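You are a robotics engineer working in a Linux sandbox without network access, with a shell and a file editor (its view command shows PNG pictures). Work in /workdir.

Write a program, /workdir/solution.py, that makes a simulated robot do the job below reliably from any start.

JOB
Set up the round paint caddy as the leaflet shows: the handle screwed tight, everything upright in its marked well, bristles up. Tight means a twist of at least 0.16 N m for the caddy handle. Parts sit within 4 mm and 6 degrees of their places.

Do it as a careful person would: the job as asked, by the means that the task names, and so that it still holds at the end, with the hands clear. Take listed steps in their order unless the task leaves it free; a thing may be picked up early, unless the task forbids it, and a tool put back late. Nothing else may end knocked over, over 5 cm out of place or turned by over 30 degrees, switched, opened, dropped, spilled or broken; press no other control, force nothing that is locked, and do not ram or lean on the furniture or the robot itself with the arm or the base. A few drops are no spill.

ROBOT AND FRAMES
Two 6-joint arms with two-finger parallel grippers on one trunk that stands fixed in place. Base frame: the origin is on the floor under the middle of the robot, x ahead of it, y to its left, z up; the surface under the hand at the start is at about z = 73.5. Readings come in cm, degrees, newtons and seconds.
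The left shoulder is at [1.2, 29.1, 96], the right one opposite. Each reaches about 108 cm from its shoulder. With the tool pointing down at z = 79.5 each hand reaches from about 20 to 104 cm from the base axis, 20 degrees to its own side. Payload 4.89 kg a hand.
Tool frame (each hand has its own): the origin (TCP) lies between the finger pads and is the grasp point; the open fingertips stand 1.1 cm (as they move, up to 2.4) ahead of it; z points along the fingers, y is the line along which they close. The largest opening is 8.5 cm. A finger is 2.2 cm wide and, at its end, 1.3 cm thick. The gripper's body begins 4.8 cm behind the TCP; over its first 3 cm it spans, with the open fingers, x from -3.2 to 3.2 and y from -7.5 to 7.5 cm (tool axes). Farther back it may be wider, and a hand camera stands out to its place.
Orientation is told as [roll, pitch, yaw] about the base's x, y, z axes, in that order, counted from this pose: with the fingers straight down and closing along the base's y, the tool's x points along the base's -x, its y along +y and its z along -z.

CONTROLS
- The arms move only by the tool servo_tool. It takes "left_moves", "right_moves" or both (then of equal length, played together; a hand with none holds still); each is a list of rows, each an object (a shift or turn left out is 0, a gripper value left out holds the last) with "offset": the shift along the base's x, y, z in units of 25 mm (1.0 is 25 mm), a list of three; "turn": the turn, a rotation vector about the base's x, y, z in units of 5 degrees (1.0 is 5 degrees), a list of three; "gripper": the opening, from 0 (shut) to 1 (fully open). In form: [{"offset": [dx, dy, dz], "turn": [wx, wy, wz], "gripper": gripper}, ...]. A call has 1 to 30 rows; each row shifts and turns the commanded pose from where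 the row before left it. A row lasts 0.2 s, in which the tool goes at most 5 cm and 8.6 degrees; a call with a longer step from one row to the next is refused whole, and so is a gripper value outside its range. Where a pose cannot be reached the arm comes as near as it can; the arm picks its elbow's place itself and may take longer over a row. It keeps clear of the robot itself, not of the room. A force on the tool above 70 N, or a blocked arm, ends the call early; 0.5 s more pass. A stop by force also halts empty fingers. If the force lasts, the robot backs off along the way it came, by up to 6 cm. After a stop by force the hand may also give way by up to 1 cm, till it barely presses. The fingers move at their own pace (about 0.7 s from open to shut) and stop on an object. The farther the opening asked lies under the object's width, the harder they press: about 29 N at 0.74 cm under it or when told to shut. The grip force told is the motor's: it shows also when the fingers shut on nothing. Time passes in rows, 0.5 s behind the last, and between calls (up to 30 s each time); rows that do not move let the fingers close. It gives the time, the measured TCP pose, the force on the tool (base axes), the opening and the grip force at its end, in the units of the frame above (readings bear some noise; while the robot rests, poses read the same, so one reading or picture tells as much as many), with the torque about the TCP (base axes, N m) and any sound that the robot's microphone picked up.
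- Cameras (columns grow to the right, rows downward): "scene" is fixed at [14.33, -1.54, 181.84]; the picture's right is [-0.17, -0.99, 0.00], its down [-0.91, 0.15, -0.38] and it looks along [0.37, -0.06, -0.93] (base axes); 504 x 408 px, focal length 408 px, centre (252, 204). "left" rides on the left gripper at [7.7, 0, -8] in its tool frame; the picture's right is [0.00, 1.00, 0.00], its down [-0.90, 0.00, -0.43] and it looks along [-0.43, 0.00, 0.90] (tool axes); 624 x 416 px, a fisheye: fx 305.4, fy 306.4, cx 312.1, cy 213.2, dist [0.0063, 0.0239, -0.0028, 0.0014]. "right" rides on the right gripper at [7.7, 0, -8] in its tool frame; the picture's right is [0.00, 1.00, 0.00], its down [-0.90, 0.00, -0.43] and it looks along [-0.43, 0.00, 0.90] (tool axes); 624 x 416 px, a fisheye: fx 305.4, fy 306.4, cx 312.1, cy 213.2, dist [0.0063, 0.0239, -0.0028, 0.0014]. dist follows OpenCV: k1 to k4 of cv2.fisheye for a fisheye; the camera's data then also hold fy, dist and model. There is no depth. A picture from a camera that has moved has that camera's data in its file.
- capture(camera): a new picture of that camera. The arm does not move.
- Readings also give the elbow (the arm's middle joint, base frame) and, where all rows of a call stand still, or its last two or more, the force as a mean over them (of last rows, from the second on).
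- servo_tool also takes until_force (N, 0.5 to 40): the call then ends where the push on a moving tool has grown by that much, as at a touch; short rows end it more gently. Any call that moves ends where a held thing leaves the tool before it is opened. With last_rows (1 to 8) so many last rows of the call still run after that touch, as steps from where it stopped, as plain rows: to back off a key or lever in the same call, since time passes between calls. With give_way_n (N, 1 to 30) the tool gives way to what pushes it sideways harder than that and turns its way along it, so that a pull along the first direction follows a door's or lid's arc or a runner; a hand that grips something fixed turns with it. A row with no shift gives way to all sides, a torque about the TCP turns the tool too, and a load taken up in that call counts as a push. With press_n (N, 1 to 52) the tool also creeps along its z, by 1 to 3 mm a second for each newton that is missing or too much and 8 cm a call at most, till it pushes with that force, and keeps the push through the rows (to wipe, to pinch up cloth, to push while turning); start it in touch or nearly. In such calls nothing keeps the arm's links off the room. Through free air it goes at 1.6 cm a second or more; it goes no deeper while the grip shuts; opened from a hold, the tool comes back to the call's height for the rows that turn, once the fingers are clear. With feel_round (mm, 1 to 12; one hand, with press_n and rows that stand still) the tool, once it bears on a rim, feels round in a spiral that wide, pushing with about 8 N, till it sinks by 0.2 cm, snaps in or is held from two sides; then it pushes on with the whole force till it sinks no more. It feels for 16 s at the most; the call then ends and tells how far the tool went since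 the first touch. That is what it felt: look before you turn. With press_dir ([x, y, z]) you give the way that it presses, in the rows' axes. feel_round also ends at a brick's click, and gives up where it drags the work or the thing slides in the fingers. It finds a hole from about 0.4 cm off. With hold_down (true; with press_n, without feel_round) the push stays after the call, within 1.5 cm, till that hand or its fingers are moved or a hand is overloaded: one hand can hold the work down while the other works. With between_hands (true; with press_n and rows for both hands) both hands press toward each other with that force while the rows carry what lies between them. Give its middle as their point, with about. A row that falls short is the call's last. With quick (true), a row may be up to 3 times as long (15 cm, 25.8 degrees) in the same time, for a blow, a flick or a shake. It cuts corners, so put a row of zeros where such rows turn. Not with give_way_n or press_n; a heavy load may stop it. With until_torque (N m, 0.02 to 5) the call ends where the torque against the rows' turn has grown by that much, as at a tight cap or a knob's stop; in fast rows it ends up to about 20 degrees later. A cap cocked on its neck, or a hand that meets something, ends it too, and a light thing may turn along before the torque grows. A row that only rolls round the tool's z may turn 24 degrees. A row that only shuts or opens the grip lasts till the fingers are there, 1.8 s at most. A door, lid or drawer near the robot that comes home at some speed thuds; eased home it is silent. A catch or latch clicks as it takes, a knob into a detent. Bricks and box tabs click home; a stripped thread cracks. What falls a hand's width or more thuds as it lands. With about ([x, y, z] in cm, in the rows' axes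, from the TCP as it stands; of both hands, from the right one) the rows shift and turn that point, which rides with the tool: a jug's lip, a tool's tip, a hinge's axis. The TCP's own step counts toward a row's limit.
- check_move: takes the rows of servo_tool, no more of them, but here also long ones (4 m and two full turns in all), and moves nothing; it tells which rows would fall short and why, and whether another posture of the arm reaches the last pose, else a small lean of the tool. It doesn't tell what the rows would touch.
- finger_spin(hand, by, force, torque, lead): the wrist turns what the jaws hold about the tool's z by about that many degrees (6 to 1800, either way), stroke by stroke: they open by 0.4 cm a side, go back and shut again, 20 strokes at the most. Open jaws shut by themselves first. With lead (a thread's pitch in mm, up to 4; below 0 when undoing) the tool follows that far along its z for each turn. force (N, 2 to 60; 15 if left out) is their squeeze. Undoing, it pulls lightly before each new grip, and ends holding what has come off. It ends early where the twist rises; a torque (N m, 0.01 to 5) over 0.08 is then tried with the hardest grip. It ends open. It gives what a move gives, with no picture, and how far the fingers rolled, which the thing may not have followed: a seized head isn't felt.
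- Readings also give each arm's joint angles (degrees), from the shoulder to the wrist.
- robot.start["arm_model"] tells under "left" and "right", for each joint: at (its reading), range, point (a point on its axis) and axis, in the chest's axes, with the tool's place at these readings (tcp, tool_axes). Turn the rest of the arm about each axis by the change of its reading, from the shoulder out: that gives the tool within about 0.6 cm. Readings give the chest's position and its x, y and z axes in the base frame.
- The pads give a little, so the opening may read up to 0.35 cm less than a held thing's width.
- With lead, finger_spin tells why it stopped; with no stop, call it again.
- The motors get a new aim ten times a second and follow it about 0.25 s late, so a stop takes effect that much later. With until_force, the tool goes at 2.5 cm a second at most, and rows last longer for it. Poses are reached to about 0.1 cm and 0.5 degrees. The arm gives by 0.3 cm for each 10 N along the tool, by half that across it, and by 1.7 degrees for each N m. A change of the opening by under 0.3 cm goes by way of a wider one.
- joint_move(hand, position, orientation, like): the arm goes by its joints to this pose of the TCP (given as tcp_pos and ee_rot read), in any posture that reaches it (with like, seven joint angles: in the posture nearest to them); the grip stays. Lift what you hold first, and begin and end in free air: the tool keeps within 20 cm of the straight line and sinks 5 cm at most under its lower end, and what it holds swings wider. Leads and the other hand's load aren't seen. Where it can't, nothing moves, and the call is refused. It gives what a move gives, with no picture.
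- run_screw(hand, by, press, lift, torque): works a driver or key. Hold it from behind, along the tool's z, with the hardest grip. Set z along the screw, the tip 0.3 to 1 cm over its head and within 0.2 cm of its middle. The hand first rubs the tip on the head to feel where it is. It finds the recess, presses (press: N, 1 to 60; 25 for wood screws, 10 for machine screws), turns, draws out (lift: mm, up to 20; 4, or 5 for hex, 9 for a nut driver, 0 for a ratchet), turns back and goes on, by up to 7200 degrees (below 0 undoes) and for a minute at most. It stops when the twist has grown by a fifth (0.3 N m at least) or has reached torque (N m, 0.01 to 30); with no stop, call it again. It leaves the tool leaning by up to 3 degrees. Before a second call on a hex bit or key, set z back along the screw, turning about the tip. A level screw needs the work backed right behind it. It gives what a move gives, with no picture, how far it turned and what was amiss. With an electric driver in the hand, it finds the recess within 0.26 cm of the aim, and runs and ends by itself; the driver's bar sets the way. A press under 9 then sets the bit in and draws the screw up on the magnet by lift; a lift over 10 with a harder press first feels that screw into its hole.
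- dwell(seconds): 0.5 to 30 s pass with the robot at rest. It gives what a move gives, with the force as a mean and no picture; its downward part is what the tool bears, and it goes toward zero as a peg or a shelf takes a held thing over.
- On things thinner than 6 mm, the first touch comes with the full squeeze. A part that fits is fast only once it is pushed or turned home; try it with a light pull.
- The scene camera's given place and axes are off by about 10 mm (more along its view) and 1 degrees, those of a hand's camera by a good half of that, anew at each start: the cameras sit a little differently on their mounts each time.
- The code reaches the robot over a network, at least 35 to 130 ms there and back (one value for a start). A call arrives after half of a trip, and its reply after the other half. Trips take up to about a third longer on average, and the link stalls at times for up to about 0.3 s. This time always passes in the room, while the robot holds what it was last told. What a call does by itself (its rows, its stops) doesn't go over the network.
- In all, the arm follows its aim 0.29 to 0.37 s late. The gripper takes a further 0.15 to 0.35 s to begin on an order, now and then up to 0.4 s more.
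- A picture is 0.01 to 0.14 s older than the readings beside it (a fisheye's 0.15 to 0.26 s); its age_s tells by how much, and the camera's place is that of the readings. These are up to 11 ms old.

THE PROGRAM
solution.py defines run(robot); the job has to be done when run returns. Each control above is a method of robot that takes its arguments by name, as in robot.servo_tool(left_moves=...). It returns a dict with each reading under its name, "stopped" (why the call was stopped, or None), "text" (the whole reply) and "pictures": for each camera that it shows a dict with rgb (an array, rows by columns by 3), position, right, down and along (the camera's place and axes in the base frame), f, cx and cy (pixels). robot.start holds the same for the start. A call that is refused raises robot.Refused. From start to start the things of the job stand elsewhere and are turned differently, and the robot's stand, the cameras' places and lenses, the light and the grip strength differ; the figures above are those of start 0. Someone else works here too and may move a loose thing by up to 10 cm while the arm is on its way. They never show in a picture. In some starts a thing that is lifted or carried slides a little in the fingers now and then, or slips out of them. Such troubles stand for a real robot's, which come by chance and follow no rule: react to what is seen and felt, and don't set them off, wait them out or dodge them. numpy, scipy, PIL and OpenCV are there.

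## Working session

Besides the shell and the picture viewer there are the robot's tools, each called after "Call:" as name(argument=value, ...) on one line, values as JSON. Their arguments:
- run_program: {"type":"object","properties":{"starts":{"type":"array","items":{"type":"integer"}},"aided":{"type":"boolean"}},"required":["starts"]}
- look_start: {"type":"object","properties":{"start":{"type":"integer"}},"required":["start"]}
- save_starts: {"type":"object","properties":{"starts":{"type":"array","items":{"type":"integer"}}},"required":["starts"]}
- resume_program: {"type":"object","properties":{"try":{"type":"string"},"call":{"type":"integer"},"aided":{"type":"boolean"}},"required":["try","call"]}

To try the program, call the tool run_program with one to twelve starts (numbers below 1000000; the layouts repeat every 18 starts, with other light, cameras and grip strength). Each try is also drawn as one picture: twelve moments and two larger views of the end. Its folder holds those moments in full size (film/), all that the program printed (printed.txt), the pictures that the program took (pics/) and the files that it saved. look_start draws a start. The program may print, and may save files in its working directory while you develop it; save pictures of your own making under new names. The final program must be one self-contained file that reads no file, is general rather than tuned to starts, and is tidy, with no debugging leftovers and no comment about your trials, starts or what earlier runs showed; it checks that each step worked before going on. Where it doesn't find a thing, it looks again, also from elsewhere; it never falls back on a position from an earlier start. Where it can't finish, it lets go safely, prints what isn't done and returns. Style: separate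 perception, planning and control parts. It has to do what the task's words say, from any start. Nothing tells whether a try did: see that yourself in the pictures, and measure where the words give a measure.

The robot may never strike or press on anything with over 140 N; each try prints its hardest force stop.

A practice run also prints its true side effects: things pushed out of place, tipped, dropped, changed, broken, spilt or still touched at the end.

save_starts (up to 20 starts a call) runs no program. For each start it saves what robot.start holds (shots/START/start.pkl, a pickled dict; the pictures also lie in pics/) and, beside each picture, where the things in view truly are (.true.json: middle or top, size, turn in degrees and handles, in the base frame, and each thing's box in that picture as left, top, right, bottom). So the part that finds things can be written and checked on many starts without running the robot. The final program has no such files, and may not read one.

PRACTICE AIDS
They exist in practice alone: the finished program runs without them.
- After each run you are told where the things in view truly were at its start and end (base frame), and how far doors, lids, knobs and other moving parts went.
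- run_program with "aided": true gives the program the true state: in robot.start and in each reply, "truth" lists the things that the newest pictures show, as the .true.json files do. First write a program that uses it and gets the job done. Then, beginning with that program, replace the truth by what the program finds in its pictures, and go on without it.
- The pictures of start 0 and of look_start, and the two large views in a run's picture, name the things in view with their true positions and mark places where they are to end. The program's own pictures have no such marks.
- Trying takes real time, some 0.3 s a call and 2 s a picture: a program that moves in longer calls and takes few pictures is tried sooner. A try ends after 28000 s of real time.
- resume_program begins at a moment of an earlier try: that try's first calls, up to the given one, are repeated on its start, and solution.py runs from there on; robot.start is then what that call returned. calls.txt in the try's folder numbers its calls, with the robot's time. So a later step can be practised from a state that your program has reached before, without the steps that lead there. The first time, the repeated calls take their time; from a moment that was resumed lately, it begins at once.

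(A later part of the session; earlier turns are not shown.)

```bash
cd /workdir && cat src/p0_base.py src/p1a_views.py
```

```text
"""Sets up the round paint caddy as its leaflet shows.

Lengths are in cm, angles in degrees, forces in N; places are in the robot's base frame.
Parts of this file: geometry, dimensions, perception, planning, control, the job.
"""
from dataclasses import dataclass
from functools import cached_property, lru_cache
from itertools import combinations, product

import cv2
import numpy as np
from scipy import ndimage
from scipy.optimize import least_squares, linear_sum_assignment
from scipy.spatial.transform import Rotation


# ======================================================================================
# Geometry
# ======================================================================================

X, Y, Z = np.eye(3)
FINGERS_DOWN = np.diag([-1.0, 1.0, -1.0])
HANDS = ("left", "right")
SIDE = {"left": 1.0, "right": -1.0}
OTHER = {"left": "right", "right": "left"}


class Trouble(Exception):
    """A step did not work."""


def length(v):
    return np.sqrt((v * v).sum(axis=-1))


def unit(v):
    return v / (length(v)[..., None] + 1e-12)


def cross(a, b):
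    return a[..., [1, 2, 0]] * b[..., [2, 0, 1]] - a[..., [2, 0, 1]] * b[..., [1, 2, 0]]


def heading(angle):
    """The level unit vector(s) at an angle from the x axis."""
    a = np.radians(angle)
    return np.stack([np.cos(a), np.sin(a), np.zeros_like(a)], axis=-1)


def bearing(v):
    return float(np.degrees(np.arctan2(v[1], v[0])))


def wrapped(angle):
    return (angle + 180.0) % 360.0 - 180.0


def angle_between(a, b):
    return float(np.degrees(np.arccos(np.clip(unit(a) @ unit(b), -1.0, 1.0))))


def turn(rotation_vector):
    return cv2.Rodrigues(np.radians(np.asarray(rotation_vector, float)))[0]


def turn_vector(matrix):
    return Rotation.from_matrix(matrix).as_rotvec(degrees=True)


def turn_onto(a, b):
    """The shortest rotation that takes direction a to direction b."""
    return turn(unit(cross(a, b)) * angle_between(a, b))


def axes_from(z, y):
    """Axes with this z, and a y as near to the given one as can be."""
    z = unit(z)
    x = unit(cross(y, z))
    return np.column_stack([x, cross(z, x), z])


def tool_axes(yaw, lean=0.0):
    """Fingers down; with a lean above 0 the wrist leans to the camera's side."""
    return turn(Z * yaw) @ turn(-Y * lean) @ FINGERS_DOWN


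class Pose:
    """A place and axes. pose @ pose composes; pose @ points maps points out of the frame."""

    def __init__(self, place=(0.0, 0.0, 0.0), axes=None):
        self.place = np.array(place, float)
        self.axes = np.eye(3) if axes is None else np.array(axes, float)

    x = property(lambda self: self.axes[:, 0])
    y = property(lambda self: self.axes[:, 1])
    z = property(lambda self: self.axes[:, 2])

    def __matmul__(self, other):
        if isinstance(other, Pose):
            return Pose(self @ other.place, self.axes @ other.axes)
        return np.asarray(other, float) @ self.axes.T + self.place

    def inverse(self):
        return Pose(-self.place @ self.axes, self.axes.T)

    def shifted(self, shift):
        return Pose(self.place + shift, self.axes)

    def at_height(self, z):
        return self.shifted(Z * (z - self.place[2]))

    def drawn_back(self, distance):
        return self.shifted(-distance * self.z)

    def spun(self, angle):
        return Pose(self.place, self.axes @ turn(Z * angle))


def same_pose(a, b, within=0.05):
    """Whether no point near two poses lies farther apart in them than about `within`."""
    return length(a.place - b.place) < within and np.abs(a.axes - b.axes).max() < within / 15.0


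@dataclass
class Solid:
    """A box with these half sizes or, if round, a cylinder along the z of its pose."""
    pose: Pose
    half: tuple
    round: bool = False

    def distance(self, points):
        q = np.abs((points - self.pose.place) @ self.pose.axes)
        if self.round:
            q = np.stack([np.hypot(q[..., 0], q[..., 1]), q[..., 2]], axis=-1) - self.half[1:]
        else:
            q = q - self.half
        return length(np.maximum(q, 0.0)) + np.minimum(q.max(axis=-1), 0.0)

    @cached_property
    def bounds(self):
        reach = np.abs(self.pose.axes) @ self.half
        return np.array([self.pose.place - reach, self.pose.place + reach])

    def surface(self, step):
        """Points on the surface, about a step apart."""
        ticks = [np.linspace(-h, h, int(np.ceil(2 * h / step)) + 1) for h in self.half]
        if self.round:
            ring = heading(np.linspace(0, 360, max(6, int(6.3 * self.half[0] / step)), endpoint=False)) * self.half[0]
            ends = [ring * share + Z * z for share in (0.0, 0.5) for z in (-self.half[2], self.half[2])]
            return self.pose @ np.unique(np.vstack([ring + Z * z for z in ticks[2]] + ends), axis=0)
        grid = np.stack(np.meshgrid(*ticks), axis=-1).reshape(-1, 3)
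        return self.pose @ grid[np.isclose(np.abs(grid), self.half).any(axis=1)]

    def moved(self, pose):
        return Solid(pose @ self.pose, self.half, self.round)


def box(low, high):
    low, high = np.array(low, float), np.array(high, float)
    return Solid(Pose((low + high) / 2), tuple(np.abs(high - low) / 2))


def rod(start, end, radius):
    start, end = np.array(start, float), np.array(end, float)
    along = end - start
    axes = axes_from(along, np.eye(3)[np.argmin(np.abs(along))])
    return Solid(Pose((start + end) / 2, axes), (radius, radius, length(along) / 2), True)


def gap(points, obstacles, enough=4.0):
    """The least distance between points and obstacles, counted up to `enough`."""
    bounds = np.reshape([solid.bounds for solid in obstacles], (-1, 2, 3))
    within = (bounds[:, 0] < points.max(axis=0) + enough) & (bounds[:, 1] > points.min(axis=0) - enough)
    least = enough
    for index in np.flatnonzero(within.all(axis=1)):
        low, high = bounds[index]
        near = ((points > low - max(least, 0.0)) & (points < high + max(least, 0.0))).all(axis=1)
        if near.any():
            least = min(least, obstacles[index].distance(points[near]).min())
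    return float(least)


# ======================================================================================
# Dimensions of the kit, the workplace and the robot
# ======================================================================================

TABLE_Z = 73.5
CADDY_RADIUS, CADDY_HEIGHT, STUD_HEIGHT = 13.2, 4.4, 1.3
CADDY_TOP = TABLE_Z + CADDY_HEIGHT
WELL_CIRCLE = 9.4
WELL_DEPTH = 3.2
SLOT_HALF = (0.44, 0.84)            # along the caddy's radius, and across it
REST_HEIGHT, RAILS = 1.2, (2.8, 11.9)      # the rails' places along the brushes on them


@dataclass(frozen=True)
class Part:
    """A part of the kit. Its frame has the origin in its foot and z up along it as it stands;
    a flat brush is wide along its y."""
    name: str
    kind: str
    well_angle: float               # where its well lies on the caddy; None for the stud
    well_radius: float              # None for a slot
    profile: tuple                  # (half width, z, colour of the band that ends there), from the foot up

    height = property(lambda self: self.profile[-1][1])
    radius = property(lambda self: max(ring[0] for ring in self.profile))
    flat = property(lambda self: self.kind.endswith("chip brush"))
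    is_brush = property(lambda self: self.kind.endswith("brush"))

    def half_width(self, z):
        return np.interp(z, [ring[1] for ring in self.profile], [ring[0] for ring in self.profile])

    def half_depth(self, z):
        return np.minimum(self.half_width(z), BRUSH_HALF_THICK) if self.flat else self.half_width(z)

    def colour_at(self, z):
        return next(colour for _, top, colour in self.profile if top >= min(z, self.height))

    @lru_cache(maxsize=None)
    def solids(self):
        bands = [(max(a[0], b[0]), a[1], b[1]) for a, b in zip(self.profile, self.profile[1:]) if b[1] > a[1]]
        merged = bands[:1]
        for r, low, high in bands[1:]:
            if abs(r - merged[-1][0]) < 0.3 or merged[-1][2] - merged[-1][1] < 0.4:
                merged[-1] = (max(r, merged[-1][0]), merged[-1][1], high)
            else:
                merged.append((r, low, high))
        if self.flat:
            return [box((-BRUSH_HALF_THICK, -r, low), (BRUSH_HALF_THICK, r, high)) for r, low, high in merged]
        return [rod(Z * low, Z * high, r) for r, low, high in merged]


@lru_cache(maxsize=None)
def surface_of(part):
    return np.vstack([solid.surface(0.7) for solid in part.solids()])


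def bands(colour, *rings):
    return tuple((half_width, z, colour) for half_width, z in rings)


def metallic(colour):
    return (bands(colour, (1.55, 0.0), (1.68, 0.2), (1.68, 7.2), (1.35, 7.8))
            + bands("orange", (1.36, 10.1), (1.28, 10.2)))


def glitter(colour):
    return (bands(colour, (1.55, 0.0), (1.68, 0.2), (1.68, 7.4), (1.36, 8.0))
            + bands("green", (1.36, 10.1), (1.3, 10.2), (0.45, 10.21), (0.22, 11.6)))


def chip_brush(half_width):
    return (bands("wood", (0.7, 0.0), (0.8, 0.2), (0.8, 7.4), (half_width, 9.9), (half_width, 10.9))
            + bands("steel", (half_width, 13.3)) + bands("wood", (half_width, 16.8)))


BRUSH_HALF_THICK = 0.42
HANDLE = Part("caddy handle", "handle", None, None,
              bands("brass", (1.62, 0.0), (1.66, 0.5), (0.8, 1.8), (0.73, 8.0), (1.76, 9.2), (1.76, 10.5), (1.2, 11.2)))
VESSELS = (
    Part("mixing beaker", "beaker", 42.0, 2.55, bands("blue", (2.3, 0.0), (2.42, 0.25), (2.47, 5.3), (2.35, 5.6))),
    Part("flake pot", "pot", 5.0, 2.28, bands("silver", (2.05, 0.0), (2.18, 0.3), (2.18, 2.5))
         + bands("pearl", (2.2, 4.5), (2.06, 5.2)) + bands("black", (2.06, 6.5), (1.98, 6.6))),
    Part("base coat jar", "jar", 172.0, 2.88, bands("pearl", (2.62, 0.0), (2.82, 0.35), (2.82, 5.2), (2.68, 6.0))
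         + bands("clay", (2.68, 7.3), (2.6, 7.4))),
    Part("gold glitter", "glitter", 239.0, 1.81, glitter("gold")),
    Part("silver glitter", "glitter", 208.0, 1.81, glitter("silver")),
    Part("pearl metallic", "metallic", 332.0, 1.81, metallic("pearl")),
    Part("gold metallic", "metallic", 301.0, 1.81, metallic("gold")),
    Part("silver metallic", "metallic", 270.0, 1.81, metallic("silver")),
)
BRUSHES = (
    Part("wide brush", "wide chip brush", 133.0, None, chip_brush(2.55)),
    Part("narrow brush", "narrow chip brush", 99.0, None, chip_brush(1.3)),
    Part("fine brush", "round brush", 74.0, 0.45, bands("amber", (0.28, 0.0), (0.4, 1.5), (0.4, 12.7))
         + bands("steel", (0.3, 15.0)) + bands("amber", (0.25, 15.8), (0.05, 16.8))),
)
PARTS = (HANDLE,) + VESSELS + BRUSHES    # in the order of the leaflet's steps
TALLEST_VESSEL = max(part.height for part in VESSELS)


def seat_of(part):
    """The pose in which a part sits, in the caddy's frame (origin in the middle of its top)."""
    if part is HANDLE:
        return Pose()
    return Pose(heading(part.well_angle) * WELL_CIRCLE - Z * WELL_DEPTH, turn(Z * part.well_angle))


def furniture(corner, clutter=True):
    """The surroundings, given the table's front left corner. Among the clutter, a part may come to lie."""
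    lean = turn(Y * 30.0)
    leaflet = Solid(Pose(np.array([23.1, -23.6, 0.0]) + lean @ (1.0, 0.0, 15.5), lean), (1.0, 22.5, 15.5))
    return [solid.moved(corner) for solid in (
        box((0.0, 0.0, -4.0), (46.0, -200.0, 0.0)),                 # table
        box((45.5, 30.0, 0.0), (60.0, -200.0, 120.0)),              # wall
        box((38.8, -43.0, 11.6), (50.0, -200.0, 14.5)),             # window sill
        leaflet,
        box((28.1, -104.6, 0.0), (30.1, -120.2, 12.0)),             # framed picture
        box((25.4, -108.2, 0.0), (32.8, -116.6, 3.2)),              # its holder
        box((23.0, -124.0, 0.0), (46.0, -175.0, 27.0)),             # easel leaflet
        box((5.0, -109.0, 0.0), (24.0, -135.0, 2.0)),               # the clutter: parts of an easel
    )[:None if clutter else -1]]


FULL_OPENING = 8.5
CAMERA_IN_TOOL = Pose((7.7, 0.0, -8.0), axes_from(np.array([-0.43, 0.0, 0.9]), np.array([-0.9, 0.0, -0.43])))
BASE_AXIS = np.array([6.0, 42.0, 96.0])     # of the left arm, at the shoulder's height
UPPER_ARM, FOREARM, WRIST_OFFSET, WRIST_LINK, TOOL_LENGTH = 42.5, 39.2, 13.4, 10.0, 24.2


def fingertip_reach(opening):
    """How far the fingertips stand ahead of the TCP; they advance as the hand shuts."""
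    return 1.1 + 0.94 * (np.sqrt(5.715 ** 2 - (opening / 2 - 0.5) ** 2) - 4.31)


def finger_solids(opening):
    tip, inner = fingertip_reach(opening), opening / 2
    return [solid for s in (-1, 1) for solid in (
        box((-1.1, s * inner, tip - 3.8), (1.1, s * (inner + 1.3), tip)),
        box((-1.4, s * inner, tip - 6.0), (1.4, s * (inner + 2.0), tip - 3.0)),
        box((-1.95, s * 0.9, -6.5), (1.95, s * (inner + 1.0), tip - 4.6)),
        box((-1.4, s * inner, -6.5), (1.4, s * (inner + 3.2), tip - 4.4)))]


def hand_solids(opening):
    """The gripper with its camera, in the tool's frame."""
    knuckles = max(6.4, opening / 2 + 3.3)
    return finger_solids(opening) + [
        box((-3.2, -3.7, -7.8), (3.2, 3.7, -4.8)),
        box((-1.6, -knuckles, -9.6), (1.6, knuckles, -4.8)),
        rod(-7.8 * Z, -TOOL_LENGTH * Z, 4.2),
        box((3.0, -1.2, -13.5), (8.0, 1.2, -9.5)),
        box((-2.3, -2.3, -3.6), (2.3, 2.3, 0.2)).moved(CAMERA_IN_TOOL)]


# ======================================================================================
# Perception: pictures
# ======================================================================================

COLOURS = {                         # hue, its spread, least saturation, least brightness
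    "orange": (-22.0, 24.0, 0.17, -2.0),
    "clay": (-25.0, 24.0, 0.10, -2.0),
    "green": (188.0, 22.0, 0.10, -2.0),
    "blue": (150.0, 16.0, 0.15, -2.0),
    "brass": (-74.0, 18.0, 0.14, -1.0),
    "gold": (-76.0, 16.0, 0.22, -2.0),
    "amber": (-70.0, 14.0, 0.30, -1.0),
    "wood": (-76.0, 26.0, 0.07, -0.2),
}
GLARE = 185                         # a pixel that is brighter in all three colours may be washed out


def ramp(value, low, high):
    return np.clip((value - low) / (high - low), 0.0, 1.0)


def colour_match(colour, logarithms):
    """How well colours (logarithms, 0 for the table top) match a named one, from 0 to 1."""
    red, blue = logarithms[..., 0] - logarithms[..., 1], logarithms[..., 2] - logarithms[..., 1]
    saturation, brightness = np.hypot(red, blue), logarithms.mean(axis=-1)
    if colour not in COLOURS:
        dark = ramp(brightness, -0.2, -0.55)
        return ramp(saturation, 0.3, 0.2) * {"black": dark, "silver": 1.0}.get(colour, 1.0 - dark)
    hue, spread, least_saturation, least_brightness = COLOURS[colour]
    off_hue = np.abs(wrapped(np.degrees(np.arctan2(blue, red)) - hue))
    match = ramp(off_hue, spread + 8.0, spread - 4.0) * ramp(saturation / least_saturation, 0.6, 1.3)
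    if colour == "wood":                # pale wood may be overexposed
        match = np.maximum(match, ramp(brightness, 0.15, 0.3) * ramp(saturation, 0.2, 0.1))
    return match * ramp(brightness, least_brightness - 0.2, least_brightness + 0.1)


class View:
    """A hand camera's picture. `mount` is the hand's shared estimate of how its camera really sits."""

    def __init__(self, picture, hand, tool, opening, mount, other_hand=()):
        self.hand, self.tool, self.opening, self.mount, self.other_hand = hand, tool, opening, mount, other_hand
        self.rgb = np.asarray(picture["rgb"], np.uint8)
        self.nominal = Pose(picture["position"], np.column_stack([picture[k] for k in ("right", "down", "along")]))
        self.focal = np.array([picture["f"], picture["fy"]])
        self.centre = np.array([picture["cx"], picture["cy"]])
        self.distortion = np.asarray(picture["dist"])
        self.clear = self.unblocked()
        self.balance(np.full(3, np.median(self.rgb[self.clear > 0])))

    def balance(self, table_colour):
        self.gain, self.maps = 1.0 / np.maximum(table_colour, 1.0).astype(np.float32), {}

    def camera(self, mount=None):
        mount = self.mount if mount is None else mount
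        return self.nominal @ Pose(mount[:3], turn(mount[3:6]))

    def project(self, points, mount=None):
        """The pixels (column, row) at which points are seen."""
        camera = self.camera(mount)
        q = (np.asarray(points) - camera.place) @ camera.axes
        off_axis = np.sqrt(q[..., 0] ** 2 + q[..., 1] ** 2) + 1e-9
        angle = np.minimum(np.arctan2(off_axis, q[..., 2]), 1.5)
        radius = angle * np.polyval(np.r_[self.distortion[::-1], 1.0], angle * angle)
        return self.centre + self.focal * q[..., :2] * (radius / off_axis)[..., None]

    def unblocked(self):
        """The pixels that show the room, not the fingers or the lens's dark corners."""
        rows, columns = np.indices(self.rgb.shape[:2])
        clear = np.uint8(255) * (np.hypot(columns - self.centre[0], rows - self.centre[1]) < 335)
        for solid in finger_solids(self.opening):
            pixels = self.project(self.tool @ solid.surface(1.0))
            cv2.fillConvexPoly(clear, cv2.convexHull(pixels.astype(np.int32)), 0)
        return cv2.erode(clear, np.ones((7, 7), np.uint8), borderValue=0)

    def read(self, image, pixels):
        """An image's values at pixels, given in an array of any shape."""
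        flat = pixels.reshape(-1, 2).astype(np.float32)
        block = np.pad(flat, ((0, 256 - len(flat) % 256), (0, 0))).reshape(-1, 256, 2)
        values = cv2.remap(image, block, None, cv2.INTER_LINEAR).astype(np.float32)
        return values.reshape((-1,) + image.shape[2:])[:len(flat)].reshape(pixels.shape[:-1] + image.shape[2:])

    def shows(self, pixels):
        return self.read(self.clear, pixels) > 252

    def colours(self, pixels):
        """Colours on a scale on which the table top is (1, 1, 1)."""
        return self.read(self.rgb, pixels) * self.gain

    def logarithm(self, blur):
        return np.log(cv2.GaussianBlur(self.rgb * self.gain, (0, 0), blur) + 0.05)

    def likeness(self, colour, pixels):
        """How well pixels match a named colour, from 0 to 1."""
        if colour not in self.maps:
            self.maps[colour] = (255 * colour_match(colour, self.logarithm(0.6))).astype(np.uint8)
        return self.read(self.maps[colour], pixels) / 255

    def edginess(self, pixels, normals, blur):
        """How clear an edge with these normals lies at the pixels, from 0 to 1."""
        if blur not in self.maps:
            image = self.logarithm(blur)
            dx, dy = (cv2.Sobel(image, cv2.CV_32F, *order, scale=blur / 8) for order in ((1, 0), (0, 1)))
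            self.maps[blur] = np.dstack([(dx * dx - dy * dy).sum(axis=-1), (2 * dx * dy).sum(axis=-1)])
            self.maps[blur][self.clear == 0] = 0.0
        doubled = np.stack([normals[..., 0] ** 2 - normals[..., 1] ** 2, 2 * normals[..., 0] * normals[..., 1]], -1)
        strength = np.sqrt(np.maximum((self.read(self.maps[blur], pixels) * doubled).sum(axis=-1), 0.0))
        return strength / (strength + 0.06)


def level_grid(low, high, step, z):
    """Points of a level plane, indexed by x and y."""
    xs, ys = np.meshgrid(np.arange(low[0], high[0], step), np.arange(low[1], high[1], step), indexing="ij")
    return np.stack([xs, ys, np.full_like(xs, z)], axis=-1)


def hidden(view, points, blockers):
    """Which points the camera sees only through, or close past, one of the solids."""
    result, eye = np.zeros(len(points), bool), view.camera().place
    if not blockers:
        return result
    rays = unit(eye - points)
    for solid in blockers:
        to_solid, size = solid.pose.place - points, length(np.array(solid.half)) + 0.4
        near = (length(cross(to_solid, rays)) < size) & ((to_solid * rays).sum(axis=1) > -size)
        if near.any():
            sight = points[near, None] + rays[near, None] * np.arange(0.5, 24.0, 0.7)[:, None]
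            result[near] |= solid.distance(sight).min(axis=1) < 0.3
    return result


def pixel_normals(view, points, outward, tangents):
    """The pixels of points on an outline, and the outline's outward normals in the picture."""
    pixels = view.project(points)
    along = view.project(points + 0.01 * tangents) - pixels
    normals = unit(np.stack([along[:, 1], -along[:, 0]], axis=-1))
    flip = np.sign(((view.project(points + 0.01 * outward) - pixels) * normals).sum(axis=1))
    return pixels, normals * flip[:, None]


def find_edges(view, pixels, normals, reach, rise):
    """Looks along the normals for the strongest edges. `rise` turns colour profiles and their slopes
    into edge strengths. Gives the edges' pixels and strengths (0 where there is none to see)."""
    steps = np.arange(-reach - 2.0, reach + 2.01, 0.25)
    path = pixels[:, None] + steps[None, :, None] * normals[:, None]
    profiles = view.colours(path)
    slopes = 4.0 * ndimage.gaussian_filter1d(profiles, 3.0, axis=1, order=1)
    strength = rise(profiles, slopes) * view.shows(path)
    best = 8 + np.argmax(strength[:, 8:-8], axis=1)
    before, peak, after = (strength[np.arange(len(best)), best + k] for k in (-1, 0, 1))
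    is_peak = (peak >= before) & (peak >= after) & (before > 0) & (after > 0)
    fraction = np.clip(0.5 * (before - after) / np.minimum(before - 2 * peak + after, -1e-9), -0.5, 0.5)
    return pixels + normals * (steps[best] + 0.25 * fraction)[:, None], peak * is_peak


# ======================================================================================
# Perception: the caddy, and the cameras' mounts
# ======================================================================================

def caddy_pose(x, y, yaw, z=CADDY_TOP):
    return Pose((x, y, z), turn(Z * yaw))


def caddy_outline(wells):
    """Points on the caddy's rim and on the rims of these parts' wells, with normals into the wood."""
    ring = heading(np.arange(0, 360, 6.0))
    points, normals = [ring * CADDY_RADIUS], [-ring]
    for part in wells:
        mouth = seat_of(part).at_height(0.0)
        if part.well_radius:
            out = ring[::5 if part.is_brush else 2]
            rim = out * part.well_radius
        else:
            sides = [(X, 0.7 * k * SLOT_HALF[1] * Y + SLOT_HALF[0] * X) for k in np.linspace(-1, 1, 5)]
            sides += [(Y, 0.3 * k * SLOT_HALF[0] * X + SLOT_HALF[1] * Y) for k in (-1, 0, 1)]
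            out, rim = (np.vstack([column, -column]) for column in np.transpose(sides, (1, 0, 2)))
        points.append(mouth @ rim)
        normals.append(out @ mouth.axes.T)
    return np.vstack(points), np.vstack(normals)


def spot_caddy(views, low, high, wells=VESSELS):
    """The caddy's rough pose: its pattern of dark wells in a pale disc is sought in all turns.
    Gives the pose and the match (up to 1)."""
    step, margin = 0.4, 14.4
    grid = level_grid(np.subtract(low, margin), np.add(high, margin), step, CADDY_TOP)
    local = level_grid((-margin, -margin), (margin + 0.1, margin + 0.1), step, 0.0)
    best = (-1.0, None)
    for view in views:
        pixels = view.project(grid)
        grey, seen = view.colours(pixels).mean(axis=-1), view.shows(pixels)
        grey = np.where(seen, grey, np.percentile(grey[seen], 70) if seen.any() else 0.0).astype(np.float32)
        detail = grey - cv2.GaussianBlur(grey, (0, 0), 8.0)
        for yaw in range(0, 360, 5):
            pattern = (length(local) < CADDY_RADIUS) * 0.5 + 0.5
            for part in wells:
                mouth = heading(part.well_angle + yaw) * WELL_CIRCLE
                pattern[length(local - mouth) < part.well_radius] = 0.1
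            pattern = (pattern - cv2.GaussianBlur(pattern, (0, 0), 8.0)).astype(np.float32)
            match = cv2.matchTemplate(detail, pattern, cv2.TM_CCOEFF_NORMED)
            i, j = np.unravel_index(np.argmax(match), match.shape)
            if match[i, j] > best[0]:
                best = (float(match[i, j]), caddy_pose(*(grid[i, j, :2] + margin), yaw))
    return best[1], best[0]


def fit_caddy(views, caddy, wells=PARTS[1:], calibrate=(), reaches=(8, 4, 2, 2), blockers=()):
    """Fits the caddy's outline to the pictures, and with it the mounts of the hands in `calibrate`.
    Gives the pose and the share of the outline in sight that fits to a pixel."""
    outline, into_wood = caddy_outline(wells)
    mounts = {view.hand: view.mount for view in views}
    start = np.r_[caddy.place[:2], bearing(caddy.x)]
    values = np.concatenate([start] + [mounts[hand] for hand in calibrate])
    prior = np.r_[0.01, 0.01, 1.0, np.full(len(values) - 3, 0.3)]
    origin = np.r_[start, np.zeros(len(values) - 3)]

    def mount_of(view, v):
        return v[3 + 6 * calibrate.index(view.hand):][:6] if view.hand in calibrate else view.mount

    def misfit(v):
        points = caddy_pose(*v[:3]) @ outline
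        return np.concatenate([((view.project(points[used], mount_of(view, v)) - edges) * normals).sum(axis=1)
                               for view, used, edges, normals in found] + [(v - origin) * prior])

    for reach in reaches:
        pose, found, in_sight = caddy_pose(*values[:3]), [], 0
        points, outward = pose @ outline, into_wood @ pose.axes.T
        for view in views:
            pixels, normals = pixel_normals(view, points, outward, cross(Z, outward))
            edges, strength = find_edges(view, pixels, normals, reach, lambda _, slopes: slopes.mean(axis=-1))
            visible = view.shows(pixels) & ~hidden(view, points, blockers)
            used = visible & (strength > 0.06)
            found.append((view, used, edges[used], normals[used]))
            in_sight += visible.sum()
        values = least_squares(misfit, values, loss="cauchy", f_scale=0.2 * reach, max_nfev=12).x
        for index, hand in enumerate(calibrate):
            mounts[hand][:] = values[3 + 6 * index:][:6]
    fitting = (np.abs(misfit(values)[:-len(values)]) < 1.0).sum()
    return caddy_pose(*values[:3]), fitting / max(in_sight, 16)
```

```bash
cd /workdir && cat src/p1c_parts.py
```

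```text
# ======================================================================================
# Perception: the parts
# ======================================================================================

class Mesh:
    """A part's surface as rings of small faces."""

    def __init__(self, part):
        self.part = part
        rings, colours = [(0.0, 0.0)], []
        for half_width, z, colour in part.profile + ((0.0, part.height, "top"),):
            count = int(np.ceil(np.hypot(half_width - rings[-1][0], z - rings[-1][1]) / 0.45))
            rings += [tuple(ring) for ring in np.linspace(rings[-1], (half_width, z), count + 1)[1:]]
            colours += [colour] * count
        widths, heights = np.array(rings).T
        around = heading(np.arange(0, 360, 11.25 if part.radius > 0.5 else 30.0))
        depths = widths
        if part.flat:
            around = np.array([(x, y, 0.0) for x, y in [(1, k) for k in np.linspace(-1, 1, 9)]])
            around, depths = np.vstack([around, -around]), np.minimum(widths * 10.0, BRUSH_HALF_THICK)
            widths = np.maximum(widths, part.half_width(heights) * (widths == 0))
        self.corners = around * np.column_stack([depths, widths, 0 * widths])[:, None] + heights[:, None, None] * Z
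        following = np.roll(self.corners, -1, axis=1)
        self.middles = (self.corners[:-1] + self.corners[1:] + following[:-1] + following[1:]) / 4
        self.normals = unit(cross(following[1:] - self.corners[:-1], self.corners[1:] - following[:-1]))
        self.colours = np.array(colours)

    def covers(self, points, eye):
        """Which of its own points the part hides from an eye; all in the part's frame."""
        sight = points[:, None] + unit(eye - points)[:, None] * np.arange(0.4, 13.0, 0.5)[:, None]
        z = sight[..., 2]
        x, y = np.abs(sight[..., 0]) / self.part.half_depth(z), np.abs(sight[..., 1]) / self.part.half_width(z)
        size = np.maximum(x, y) if self.part.flat else np.hypot(x, y)
        return ((size < 0.94) & (z > 0.05) & (z < self.part.height - 0.05)).any(axis=1)

    def facing(self, eye):
        return (unit(eye - self.middles) * self.normals).sum(axis=-1)

    def outline(self, eye):
        """Points of the silhouette, of sharp edges and of borders between colours, with their tangents and
        outward directions."""
        front, corners = self.facing(eye) > 0, self.corners
        following = np.roll(corners, -1, axis=1)
        sharp = (self.normals * np.roll(self.normals, 1, axis=1)).sum(axis=-1) < 0.3
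        along = (front != np.roll(front, 1, axis=1)) | (front & sharp)
        level = (front[:-1] != front[1:]) | (front[1:] & (self.colours[:-1] != self.colours[1:])[:, None])
        starts = np.vstack([corners[:-1][along], corners[1:-1][level]])
        ends = np.vstack([corners[1:][along], following[1:-1][level]])
        inner = np.vstack([np.where(front[..., None], self.middles, np.roll(self.middles, 1, axis=1))[along],
                           np.where(front[1:, :, None], self.middles[1:], self.middles[:-1])[level]])
        points = (starts + ends) / 2
        seen = ~self.covers(points, eye) & (length(ends - starts) > 0.05)
        return points[seen], unit(ends - starts)[seen], unit(points - inner)[seen]


@lru_cache(maxsize=None)
def mesh_of(part):
    return Mesh(part)


def surface_colours(view, part, pose, blockers=()):
    """The colours that a view shows on a part's surface, with the heights of those places on the part."""
    mesh, eye = mesh_of(part), pose.inverse() @ view.camera().place
    points = mesh.middles[mesh.facing(eye) > 0.35]
    pixels = view.project(pose @ points)
    seen = view.shows(pixels) & ~mesh.covers(points, eye)
    seen[seen] = ~hidden(view, pose @ points[seen], blockers)
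    return view.colours(pixels[seen]), points[seen, 2]


MARKS = {                           # heights on a part at which its colours tell it, the clearest first
    "handle": (9.9, 6.0, 4.0, 2.0, 0.3),
    "beaker": (2.8, 4.8, 0.9),
    "pot": (5.8, 3.4, 1.2),
    "jar": (6.6, 4.3, 1.5),
    "glitter": (9.0, 9.8, 8.4),
    "metallic": (9.0, 9.8, 8.1),
    "wide chip brush": (9.6, 0.7, 3.8, 6.5, 12.1, 14.0, 16.1),
    "narrow chip brush": (9.6, 0.7, 3.8, 6.5, 12.1, 14.0, 16.1),
    "round brush": (7.0, 1.0, 4.5, 9.5, 11.0, 13.8),
}


def likeness(views, part, feet, axes, blockers=(), on_edge=False):
    """How well the pictures' colours agree with a part that has its foot and its axis in each of these places.
    Its colours have to show across its width, and not beside it."""
    total, weight = np.zeros(len(feet)), np.zeros(len(feet))
    marks = MARKS[part.kind]
    for view in views:
        shown = view.shows(view.project(np.stack([feet + axes * z for z in (min(marks), max(marks))]))).any(axis=0)
        foot, axis = feet[shown], axes[shown]
        side = unit(cross(axis, Z if part.flat else view.camera().place - foot))
        front = cross(side, axis)
        for z in marks:
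            colour, middle = part.colour_at(z), foot + axis * z
            width, depth = (part.half_width(z), part.half_depth(z))[::-1 if on_edge else 1]
            face = middle + front * depth * 0.8
            inside = view.project(np.stack([face - 0.6 * width * side, face + 0.6 * width * side]))
            score = view.likeness(colour, inside).mean(axis=0)
            if colour in COLOURS or colour == "black":
                outside = view.project(np.stack([middle - (width + 0.7) * side, middle + (width + 0.7) * side]))
                score *= 1.0 - 0.8 * view.likeness(colour, outside).mean(axis=0)
            seen = (view.shows(inside).all(axis=0) & ~hidden(view, face, blockers)) * (2.0 if z == marks[0] else 1.0)
            total[shown] += seen * score
            weight[shown] += seen
    return total / np.maximum(weight + 1.0, min(len(views), 2) * (len(marks) + 1.0) * (0.5 if blockers else 1.0))


def presence(views, part, pose, blockers):
    """How much of a part's most telling colour shows where a pose would have it, from 0 to 1. Glare does not count."""
    key, matching, telling = part.colour_at(MARKS[part.kind][0]), 0.0, 0.0
    for view in views:
        colours, heights = surface_colours(view, part, pose, blockers)
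        colours = colours[np.array([part.colour_at(z) == key for z in heights], bool)]
        logarithms = np.log(colours + 0.05)
        unshaded = logarithms - np.minimum(logarithms.mean(axis=1, keepdims=True), 0.0)
        match = colour_match(key if key in COLOURS else "silver", unshaded)
        matching += match.sum()
        telling += np.maximum(match, (colours / view.gain).min(axis=1) < GLARE).sum()
    return matching / max(telling, 12.0)


def support(views, part, pose, share, blockers):
    """How well the pictures bear out a fit of which this share of the outline fits, from 0 to 1."""
    return share * presence(views, part, pose, blockers) * (share > 0.4)


def guess_poses(views, part, spots, directions, count, on_edge=False):
    """The likeliest poses of a part that has its clearest mark at one of the spots and points in one of the
    directions."""
    mark = MARKS[part.kind][0]
    if len(directions) > 1:
        total, seen = np.zeros(len(spots)), np.zeros(len(spots))
        for view in views:
            pixels = view.project(spots)
            shown = view.shows(pixels)
            total, seen = total + shown * view.likeness(part.colour_at(mark), pixels), seen + shown
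        share = total / np.maximum(seen, min(len(views), 2))
        best = np.argsort(-share)[:100000 // len(directions)]
        spots = spots[best[share[best] > 0.25]]
    axes = np.tile(directions, (len(spots), 1))
    feet = np.repeat(spots, len(directions), axis=0) - axes * mark
    scores, poses = likeness(views, part, feet, axes, on_edge=on_edge), []
    while len(poses) < count and len(scores) and scores.max() > 0.2:
        best = np.argmax(scores)
        poses.append(Pose(feet[best], axes_from(axes[best], cross(axes[best], Z) + 1e-6 * Y)).spun(90.0 * on_edge))
        apart = length(feet - feet[best]) + 4.0 * length(axes - axes[best])
        scores[apart < 2.5] = 0.0
    return poses


def shifts(*vectors):
    return [np.r_[vector, 0.0, 0.0, 0.0] for vector in vectors]


def turns(*rotation_vectors):
    return [np.r_[0.0, 0.0, 0.0, vector] for vector in rotation_vectors]


def fit_part(views, part, pose, freedoms, pivot=None, blockers=(), stiffness=0.3):
    """Fits a part's outline to the pictures. Each freedom is a shift and a turn about the pivot, as far as the
    pose may be off. Gives the pose and the share of the outline in sight that fits."""
    freedoms = np.array(freedoms).reshape(-1, 6)
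    pivot = pose @ (Z * part.height / 2) if pivot is None else pivot

    def moved(values):
        shift, rotation = np.split(values @ freedoms, 2)
        return Pose(pivot + shift, turn(rotation)) @ pose.shifted(-pivot)

    def outlines(values):
        """For each view: the outline's pixels, its normals and how the pixels move with each freedom."""
        now = moved(values)
        for view in views:
            local, tangents, outward = mesh_of(part).outline(now.inverse() @ view.camera().place)
            pixels, normals = pixel_normals(view, now @ local, outward @ now.axes.T, tangents @ now.axes.T)
            seen = view.shows(pixels)
            seen[seen] = ~hidden(view, now @ local[seen], [*blockers, *view.other_hand])
            slopes = [(view.project(moved(values + 0.01 * step) @ local[seen]) - pixels[seen]) / 0.01
                      for step in np.eye(len(values))]
            if seen.sum() >= 8:
                yield view, pixels[seen], normals[seen], np.reshape(slopes, (len(values), seen.sum(), 2))

    values = np.zeros(len(freedoms))
    for span, blur in ((1.0, 3.0), (0.35, 1.8), (0.12, 1.2)):
        seen_outlines = list(outlines(values))
        travel = np.max([np.abs(slopes).max(axis=(1, 2)) for *_, slopes in seen_outlines] + [0.0 * values], axis=0)
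        count = int(np.clip(np.prod(2.0 + 2.0 * span * travel / blur), 50, 5000))
        tried = np.vstack([0.0 * values, np.random.default_rng(0).uniform(-span, span, (count, len(values)))])
        scores = -stiffness * ((values + tried) ** 2).sum(axis=1)
        for view, pixels, normals, slopes in seen_outlines:
            scores += view.edginess(pixels + np.tensordot(tried, slopes, 1), normals, blur).sum(axis=1)
        values = values + tried[np.argmax(scores)]

    share = 0.0
    for reach in (3.0, 2.0):
        rates, offsets, in_sight = [np.zeros((0, len(values)))], [[]], 0
        for view, pixels, normals, slopes in outlines(values):
            edges, strength = find_edges(view, pixels, normals, reach,
                                         lambda colours, rise: length(rise / (colours + 0.05)))
            used, in_sight = strength > 0.045, in_sight + len(pixels)
            rates.append((slopes * normals).sum(axis=-1).T[used])
            offsets.append(((edges - pixels) * normals).sum(axis=1)[used])
        rates, offsets, step = np.vstack(rates), np.concatenate(offsets), 0.0 * values
        for _ in range(6):
            weighted = rates.T / (1.0 + (offsets - rates @ step) ** 2)
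            step = np.linalg.solve(weighted @ rates + stiffness * 10.0 * np.eye(len(values)),
                                   weighted @ offsets - stiffness * 10.0 * values)
        values, share = values + step, (np.abs(offsets - rates @ step) < 1.3).sum() / max(in_sight, 30)
    return moved(values), float(share)


def axis_points(part, pose):
    return pose @ (Z * np.linspace(0.5, part.height - 0.5, 12)[:, None])


def best_views(views, part, pose, count):
    """The views that show a part best: whole, from near and from above."""
    def worth(view):
        sight = view.camera().place - points[6]
        return view.shows(view.project(points)).mean() ** 3 * (0.3 + unit(sight)[2]) / length(sight)

    points = axis_points(part, pose)
    return sorted((view for view in views if worth(view) > 0.0), key=worth, reverse=True)[:count]


def upright(pose):
    return pose.z[2] > 0.97


def edge_field(views, grid):
    """The edges that the views show in a level plane, as vectors at twice the angle of their normals."""
    field, seen = np.zeros(grid.shape[:2] + (2,), np.float32), np.zeros(grid.shape[:2], np.float32)
    for view in views:
        pixels = view.project(grid)
        image = cv2.GaussianBlur(np.log(view.colours(pixels) + 0.05), (0, 0), 0.7)
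        dx, dy = np.gradient(image, axis=(0, 1))
        doubled = np.dstack([(dx * dx - dy * dy).sum(axis=-1), (2 * dx * dy).sum(axis=-1)])
        shown, size = ndimage.binary_erosion(view.shows(pixels), iterations=3), np.sqrt(length(doubled))
        field, seen = field + unit(doubled) * (shown * size / (size + 0.05))[..., None], seen + shown
    return cv2.GaussianBlur(field / np.maximum(seen, 2.0)[..., None], (0, 0), 0.8).astype(np.float32)


def guess_by_outline(views, part, low, high, z, filled, count, on_edge):
    """The likeliest poses of a part that lies with its axis at height z, between two corners and clear of the
    solids. This goes by edges alone, so it works where glare or shade spoil the colours."""
    step, half = 0.25, 38
    grid = level_grid(low, high, step, z)
    field = edge_field(views, grid)
    field[np.min([solid.distance(grid) for solid in filled], axis=0) < 0.3] = 0.0
    level = Pose(-X * part.height / 2, axes_from(X, -Y)).spun(90.0 * on_edge)
    points, tangents, _ = mesh_of(part).outline(level.inverse() @ (100.0 * Z))
    poses, scores = [Pose(axes=turn(Z * angle)) @ level for angle in range(0, 360, 5)], []
    for pose in poses:
        cells = tuple(np.round((pose @ points)[:, :2] / step).astype(int).T + half)
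        along, pattern = tangents @ pose.axes.T, np.zeros((2 * half + 1, 2 * half + 1, 2), np.float32)
        pattern[cells] = np.column_stack([along[:, 1] ** 2 - along[:, 0] ** 2, -2 * along[:, 0] * along[:, 1]])
        scores.append(sum(cv2.filter2D(field[..., k], -1, pattern[..., k]) for k in (0, 1)) / length(pattern).sum())
    turned, score, guesses = np.argmax(scores, axis=0), np.max(scores, axis=0), []
    while len(guesses) < count and score.max() > 0.08:
        cell = np.unravel_index(np.argmax(score), score.shape)
        score[length(grid - grid[cell]) < 2.0] = 0.0
        guess = poses[turned[cell]].shifted(grid[cell])
        guesses += [guess, end_for_end(part, guess)]
    return guesses


def end_for_end(part, pose):
    return pose @ Pose(Z * part.height, turn(X * 180.0))


def mouth_first(views, part, pose, blockers):
    """A lying beaker's pose, end for end if need be: its mouth is the end that looks dark."""
    evidence, disc = 0.0, heading(np.arange(0, 360, 30.0)) * 0.4 * part.radius
    for view, (z, sign) in product(views, ((part.height, 1.0), (0.0, -1.0))):
        points = pose @ (disc + Z * z)
        pixels, facing = view.project(points), sign * unit(view.camera().place - points) @ pose.z
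        seen = view.shows(pixels) & ~hidden(view, points, blockers) & (facing > 0.15)
        darkness = ramp(view.colours(pixels).mean(axis=1), 0.9, 0.6) - 0.5
        evidence += sign * (seen * facing * darkness).sum()
    return pose if evidence >= 0.0 else end_for_end(part, pose)


def examine(views, part, guess, blockers):
    """Refines the pose of a part that stands or lies somewhere. Gives the pose and the share of its outline
    that fits. From a single picture, the part's height and slope are taken as they are."""
    views, across = best_views(views, part, guess, 4), unit(cross(guess.z, Z))
    freedoms = shifts(X, Y) if upright(guess) else shifts(0.55 * across, cross(across, Z)) + turns(5.0 * Z)
    pose, share = fit_part(views, part, guess, freedoms, blockers=blockers)
    if len(views) > 1 and not upright(guess) and share > 0.3:
        freedoms = shifts(0.5 * X, 0.5 * Y, 0.8 * Z) + turns(2.0 * Z, 7.0 * across) + turns(15.0 * pose.z) * part.flat
        sloping, sloping_share = fit_part(views, part, pose, freedoms, blockers=blockers)
        if sloping_share > share + 0.15:
            pose, share = sloping, sloping_share
    return pose, share


def wrong_paint(views, part, pose, blockers):
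    """How badly a bottle's body fits the paint that this part holds, from 0 to 1. Pearl is warmer than silver,
    and paler when set against the cap, which has the same light."""
    if part.kind not in ("glitter", "metallic"):
        return 0.0
    golds, pearls = [], []
    for view in best_views(views, part, pose, 5):
        colours, heights = surface_colours(view, part, pose, blockers)
        body, cap = (np.log(colours[(heights > low) & (heights < high)] + 0.05) for low, high in ((2, 7), (8.2, 10)))
        grey = body[colour_match("silver", body) > 0.5]
        if len(body) >= 15:
            golds.append(colour_match("gold", body).mean())
        if len(grey) >= 15 and len(cap) >= 5:
            pearls.append(np.median(grey.mean(axis=1)) - np.median(cap[:, 0]) + 2.5 * np.median(grey[:, 0] - grey[:, 2]))
    gold = ramp(np.mean(golds), 0.05, 0.5) if golds else 0.5
    pearl = ramp(np.mean(pearls), -0.67, 0.33) if pearls else 0.5
    if part.kind == "glitter":
        pearl = 0.0
    return float(1.0 - {"gold": gold, "pearl": (1 - gold) * pearl, "silver": (1 - gold) * (1 - pearl)}[part.colour_at(3.0)])
```

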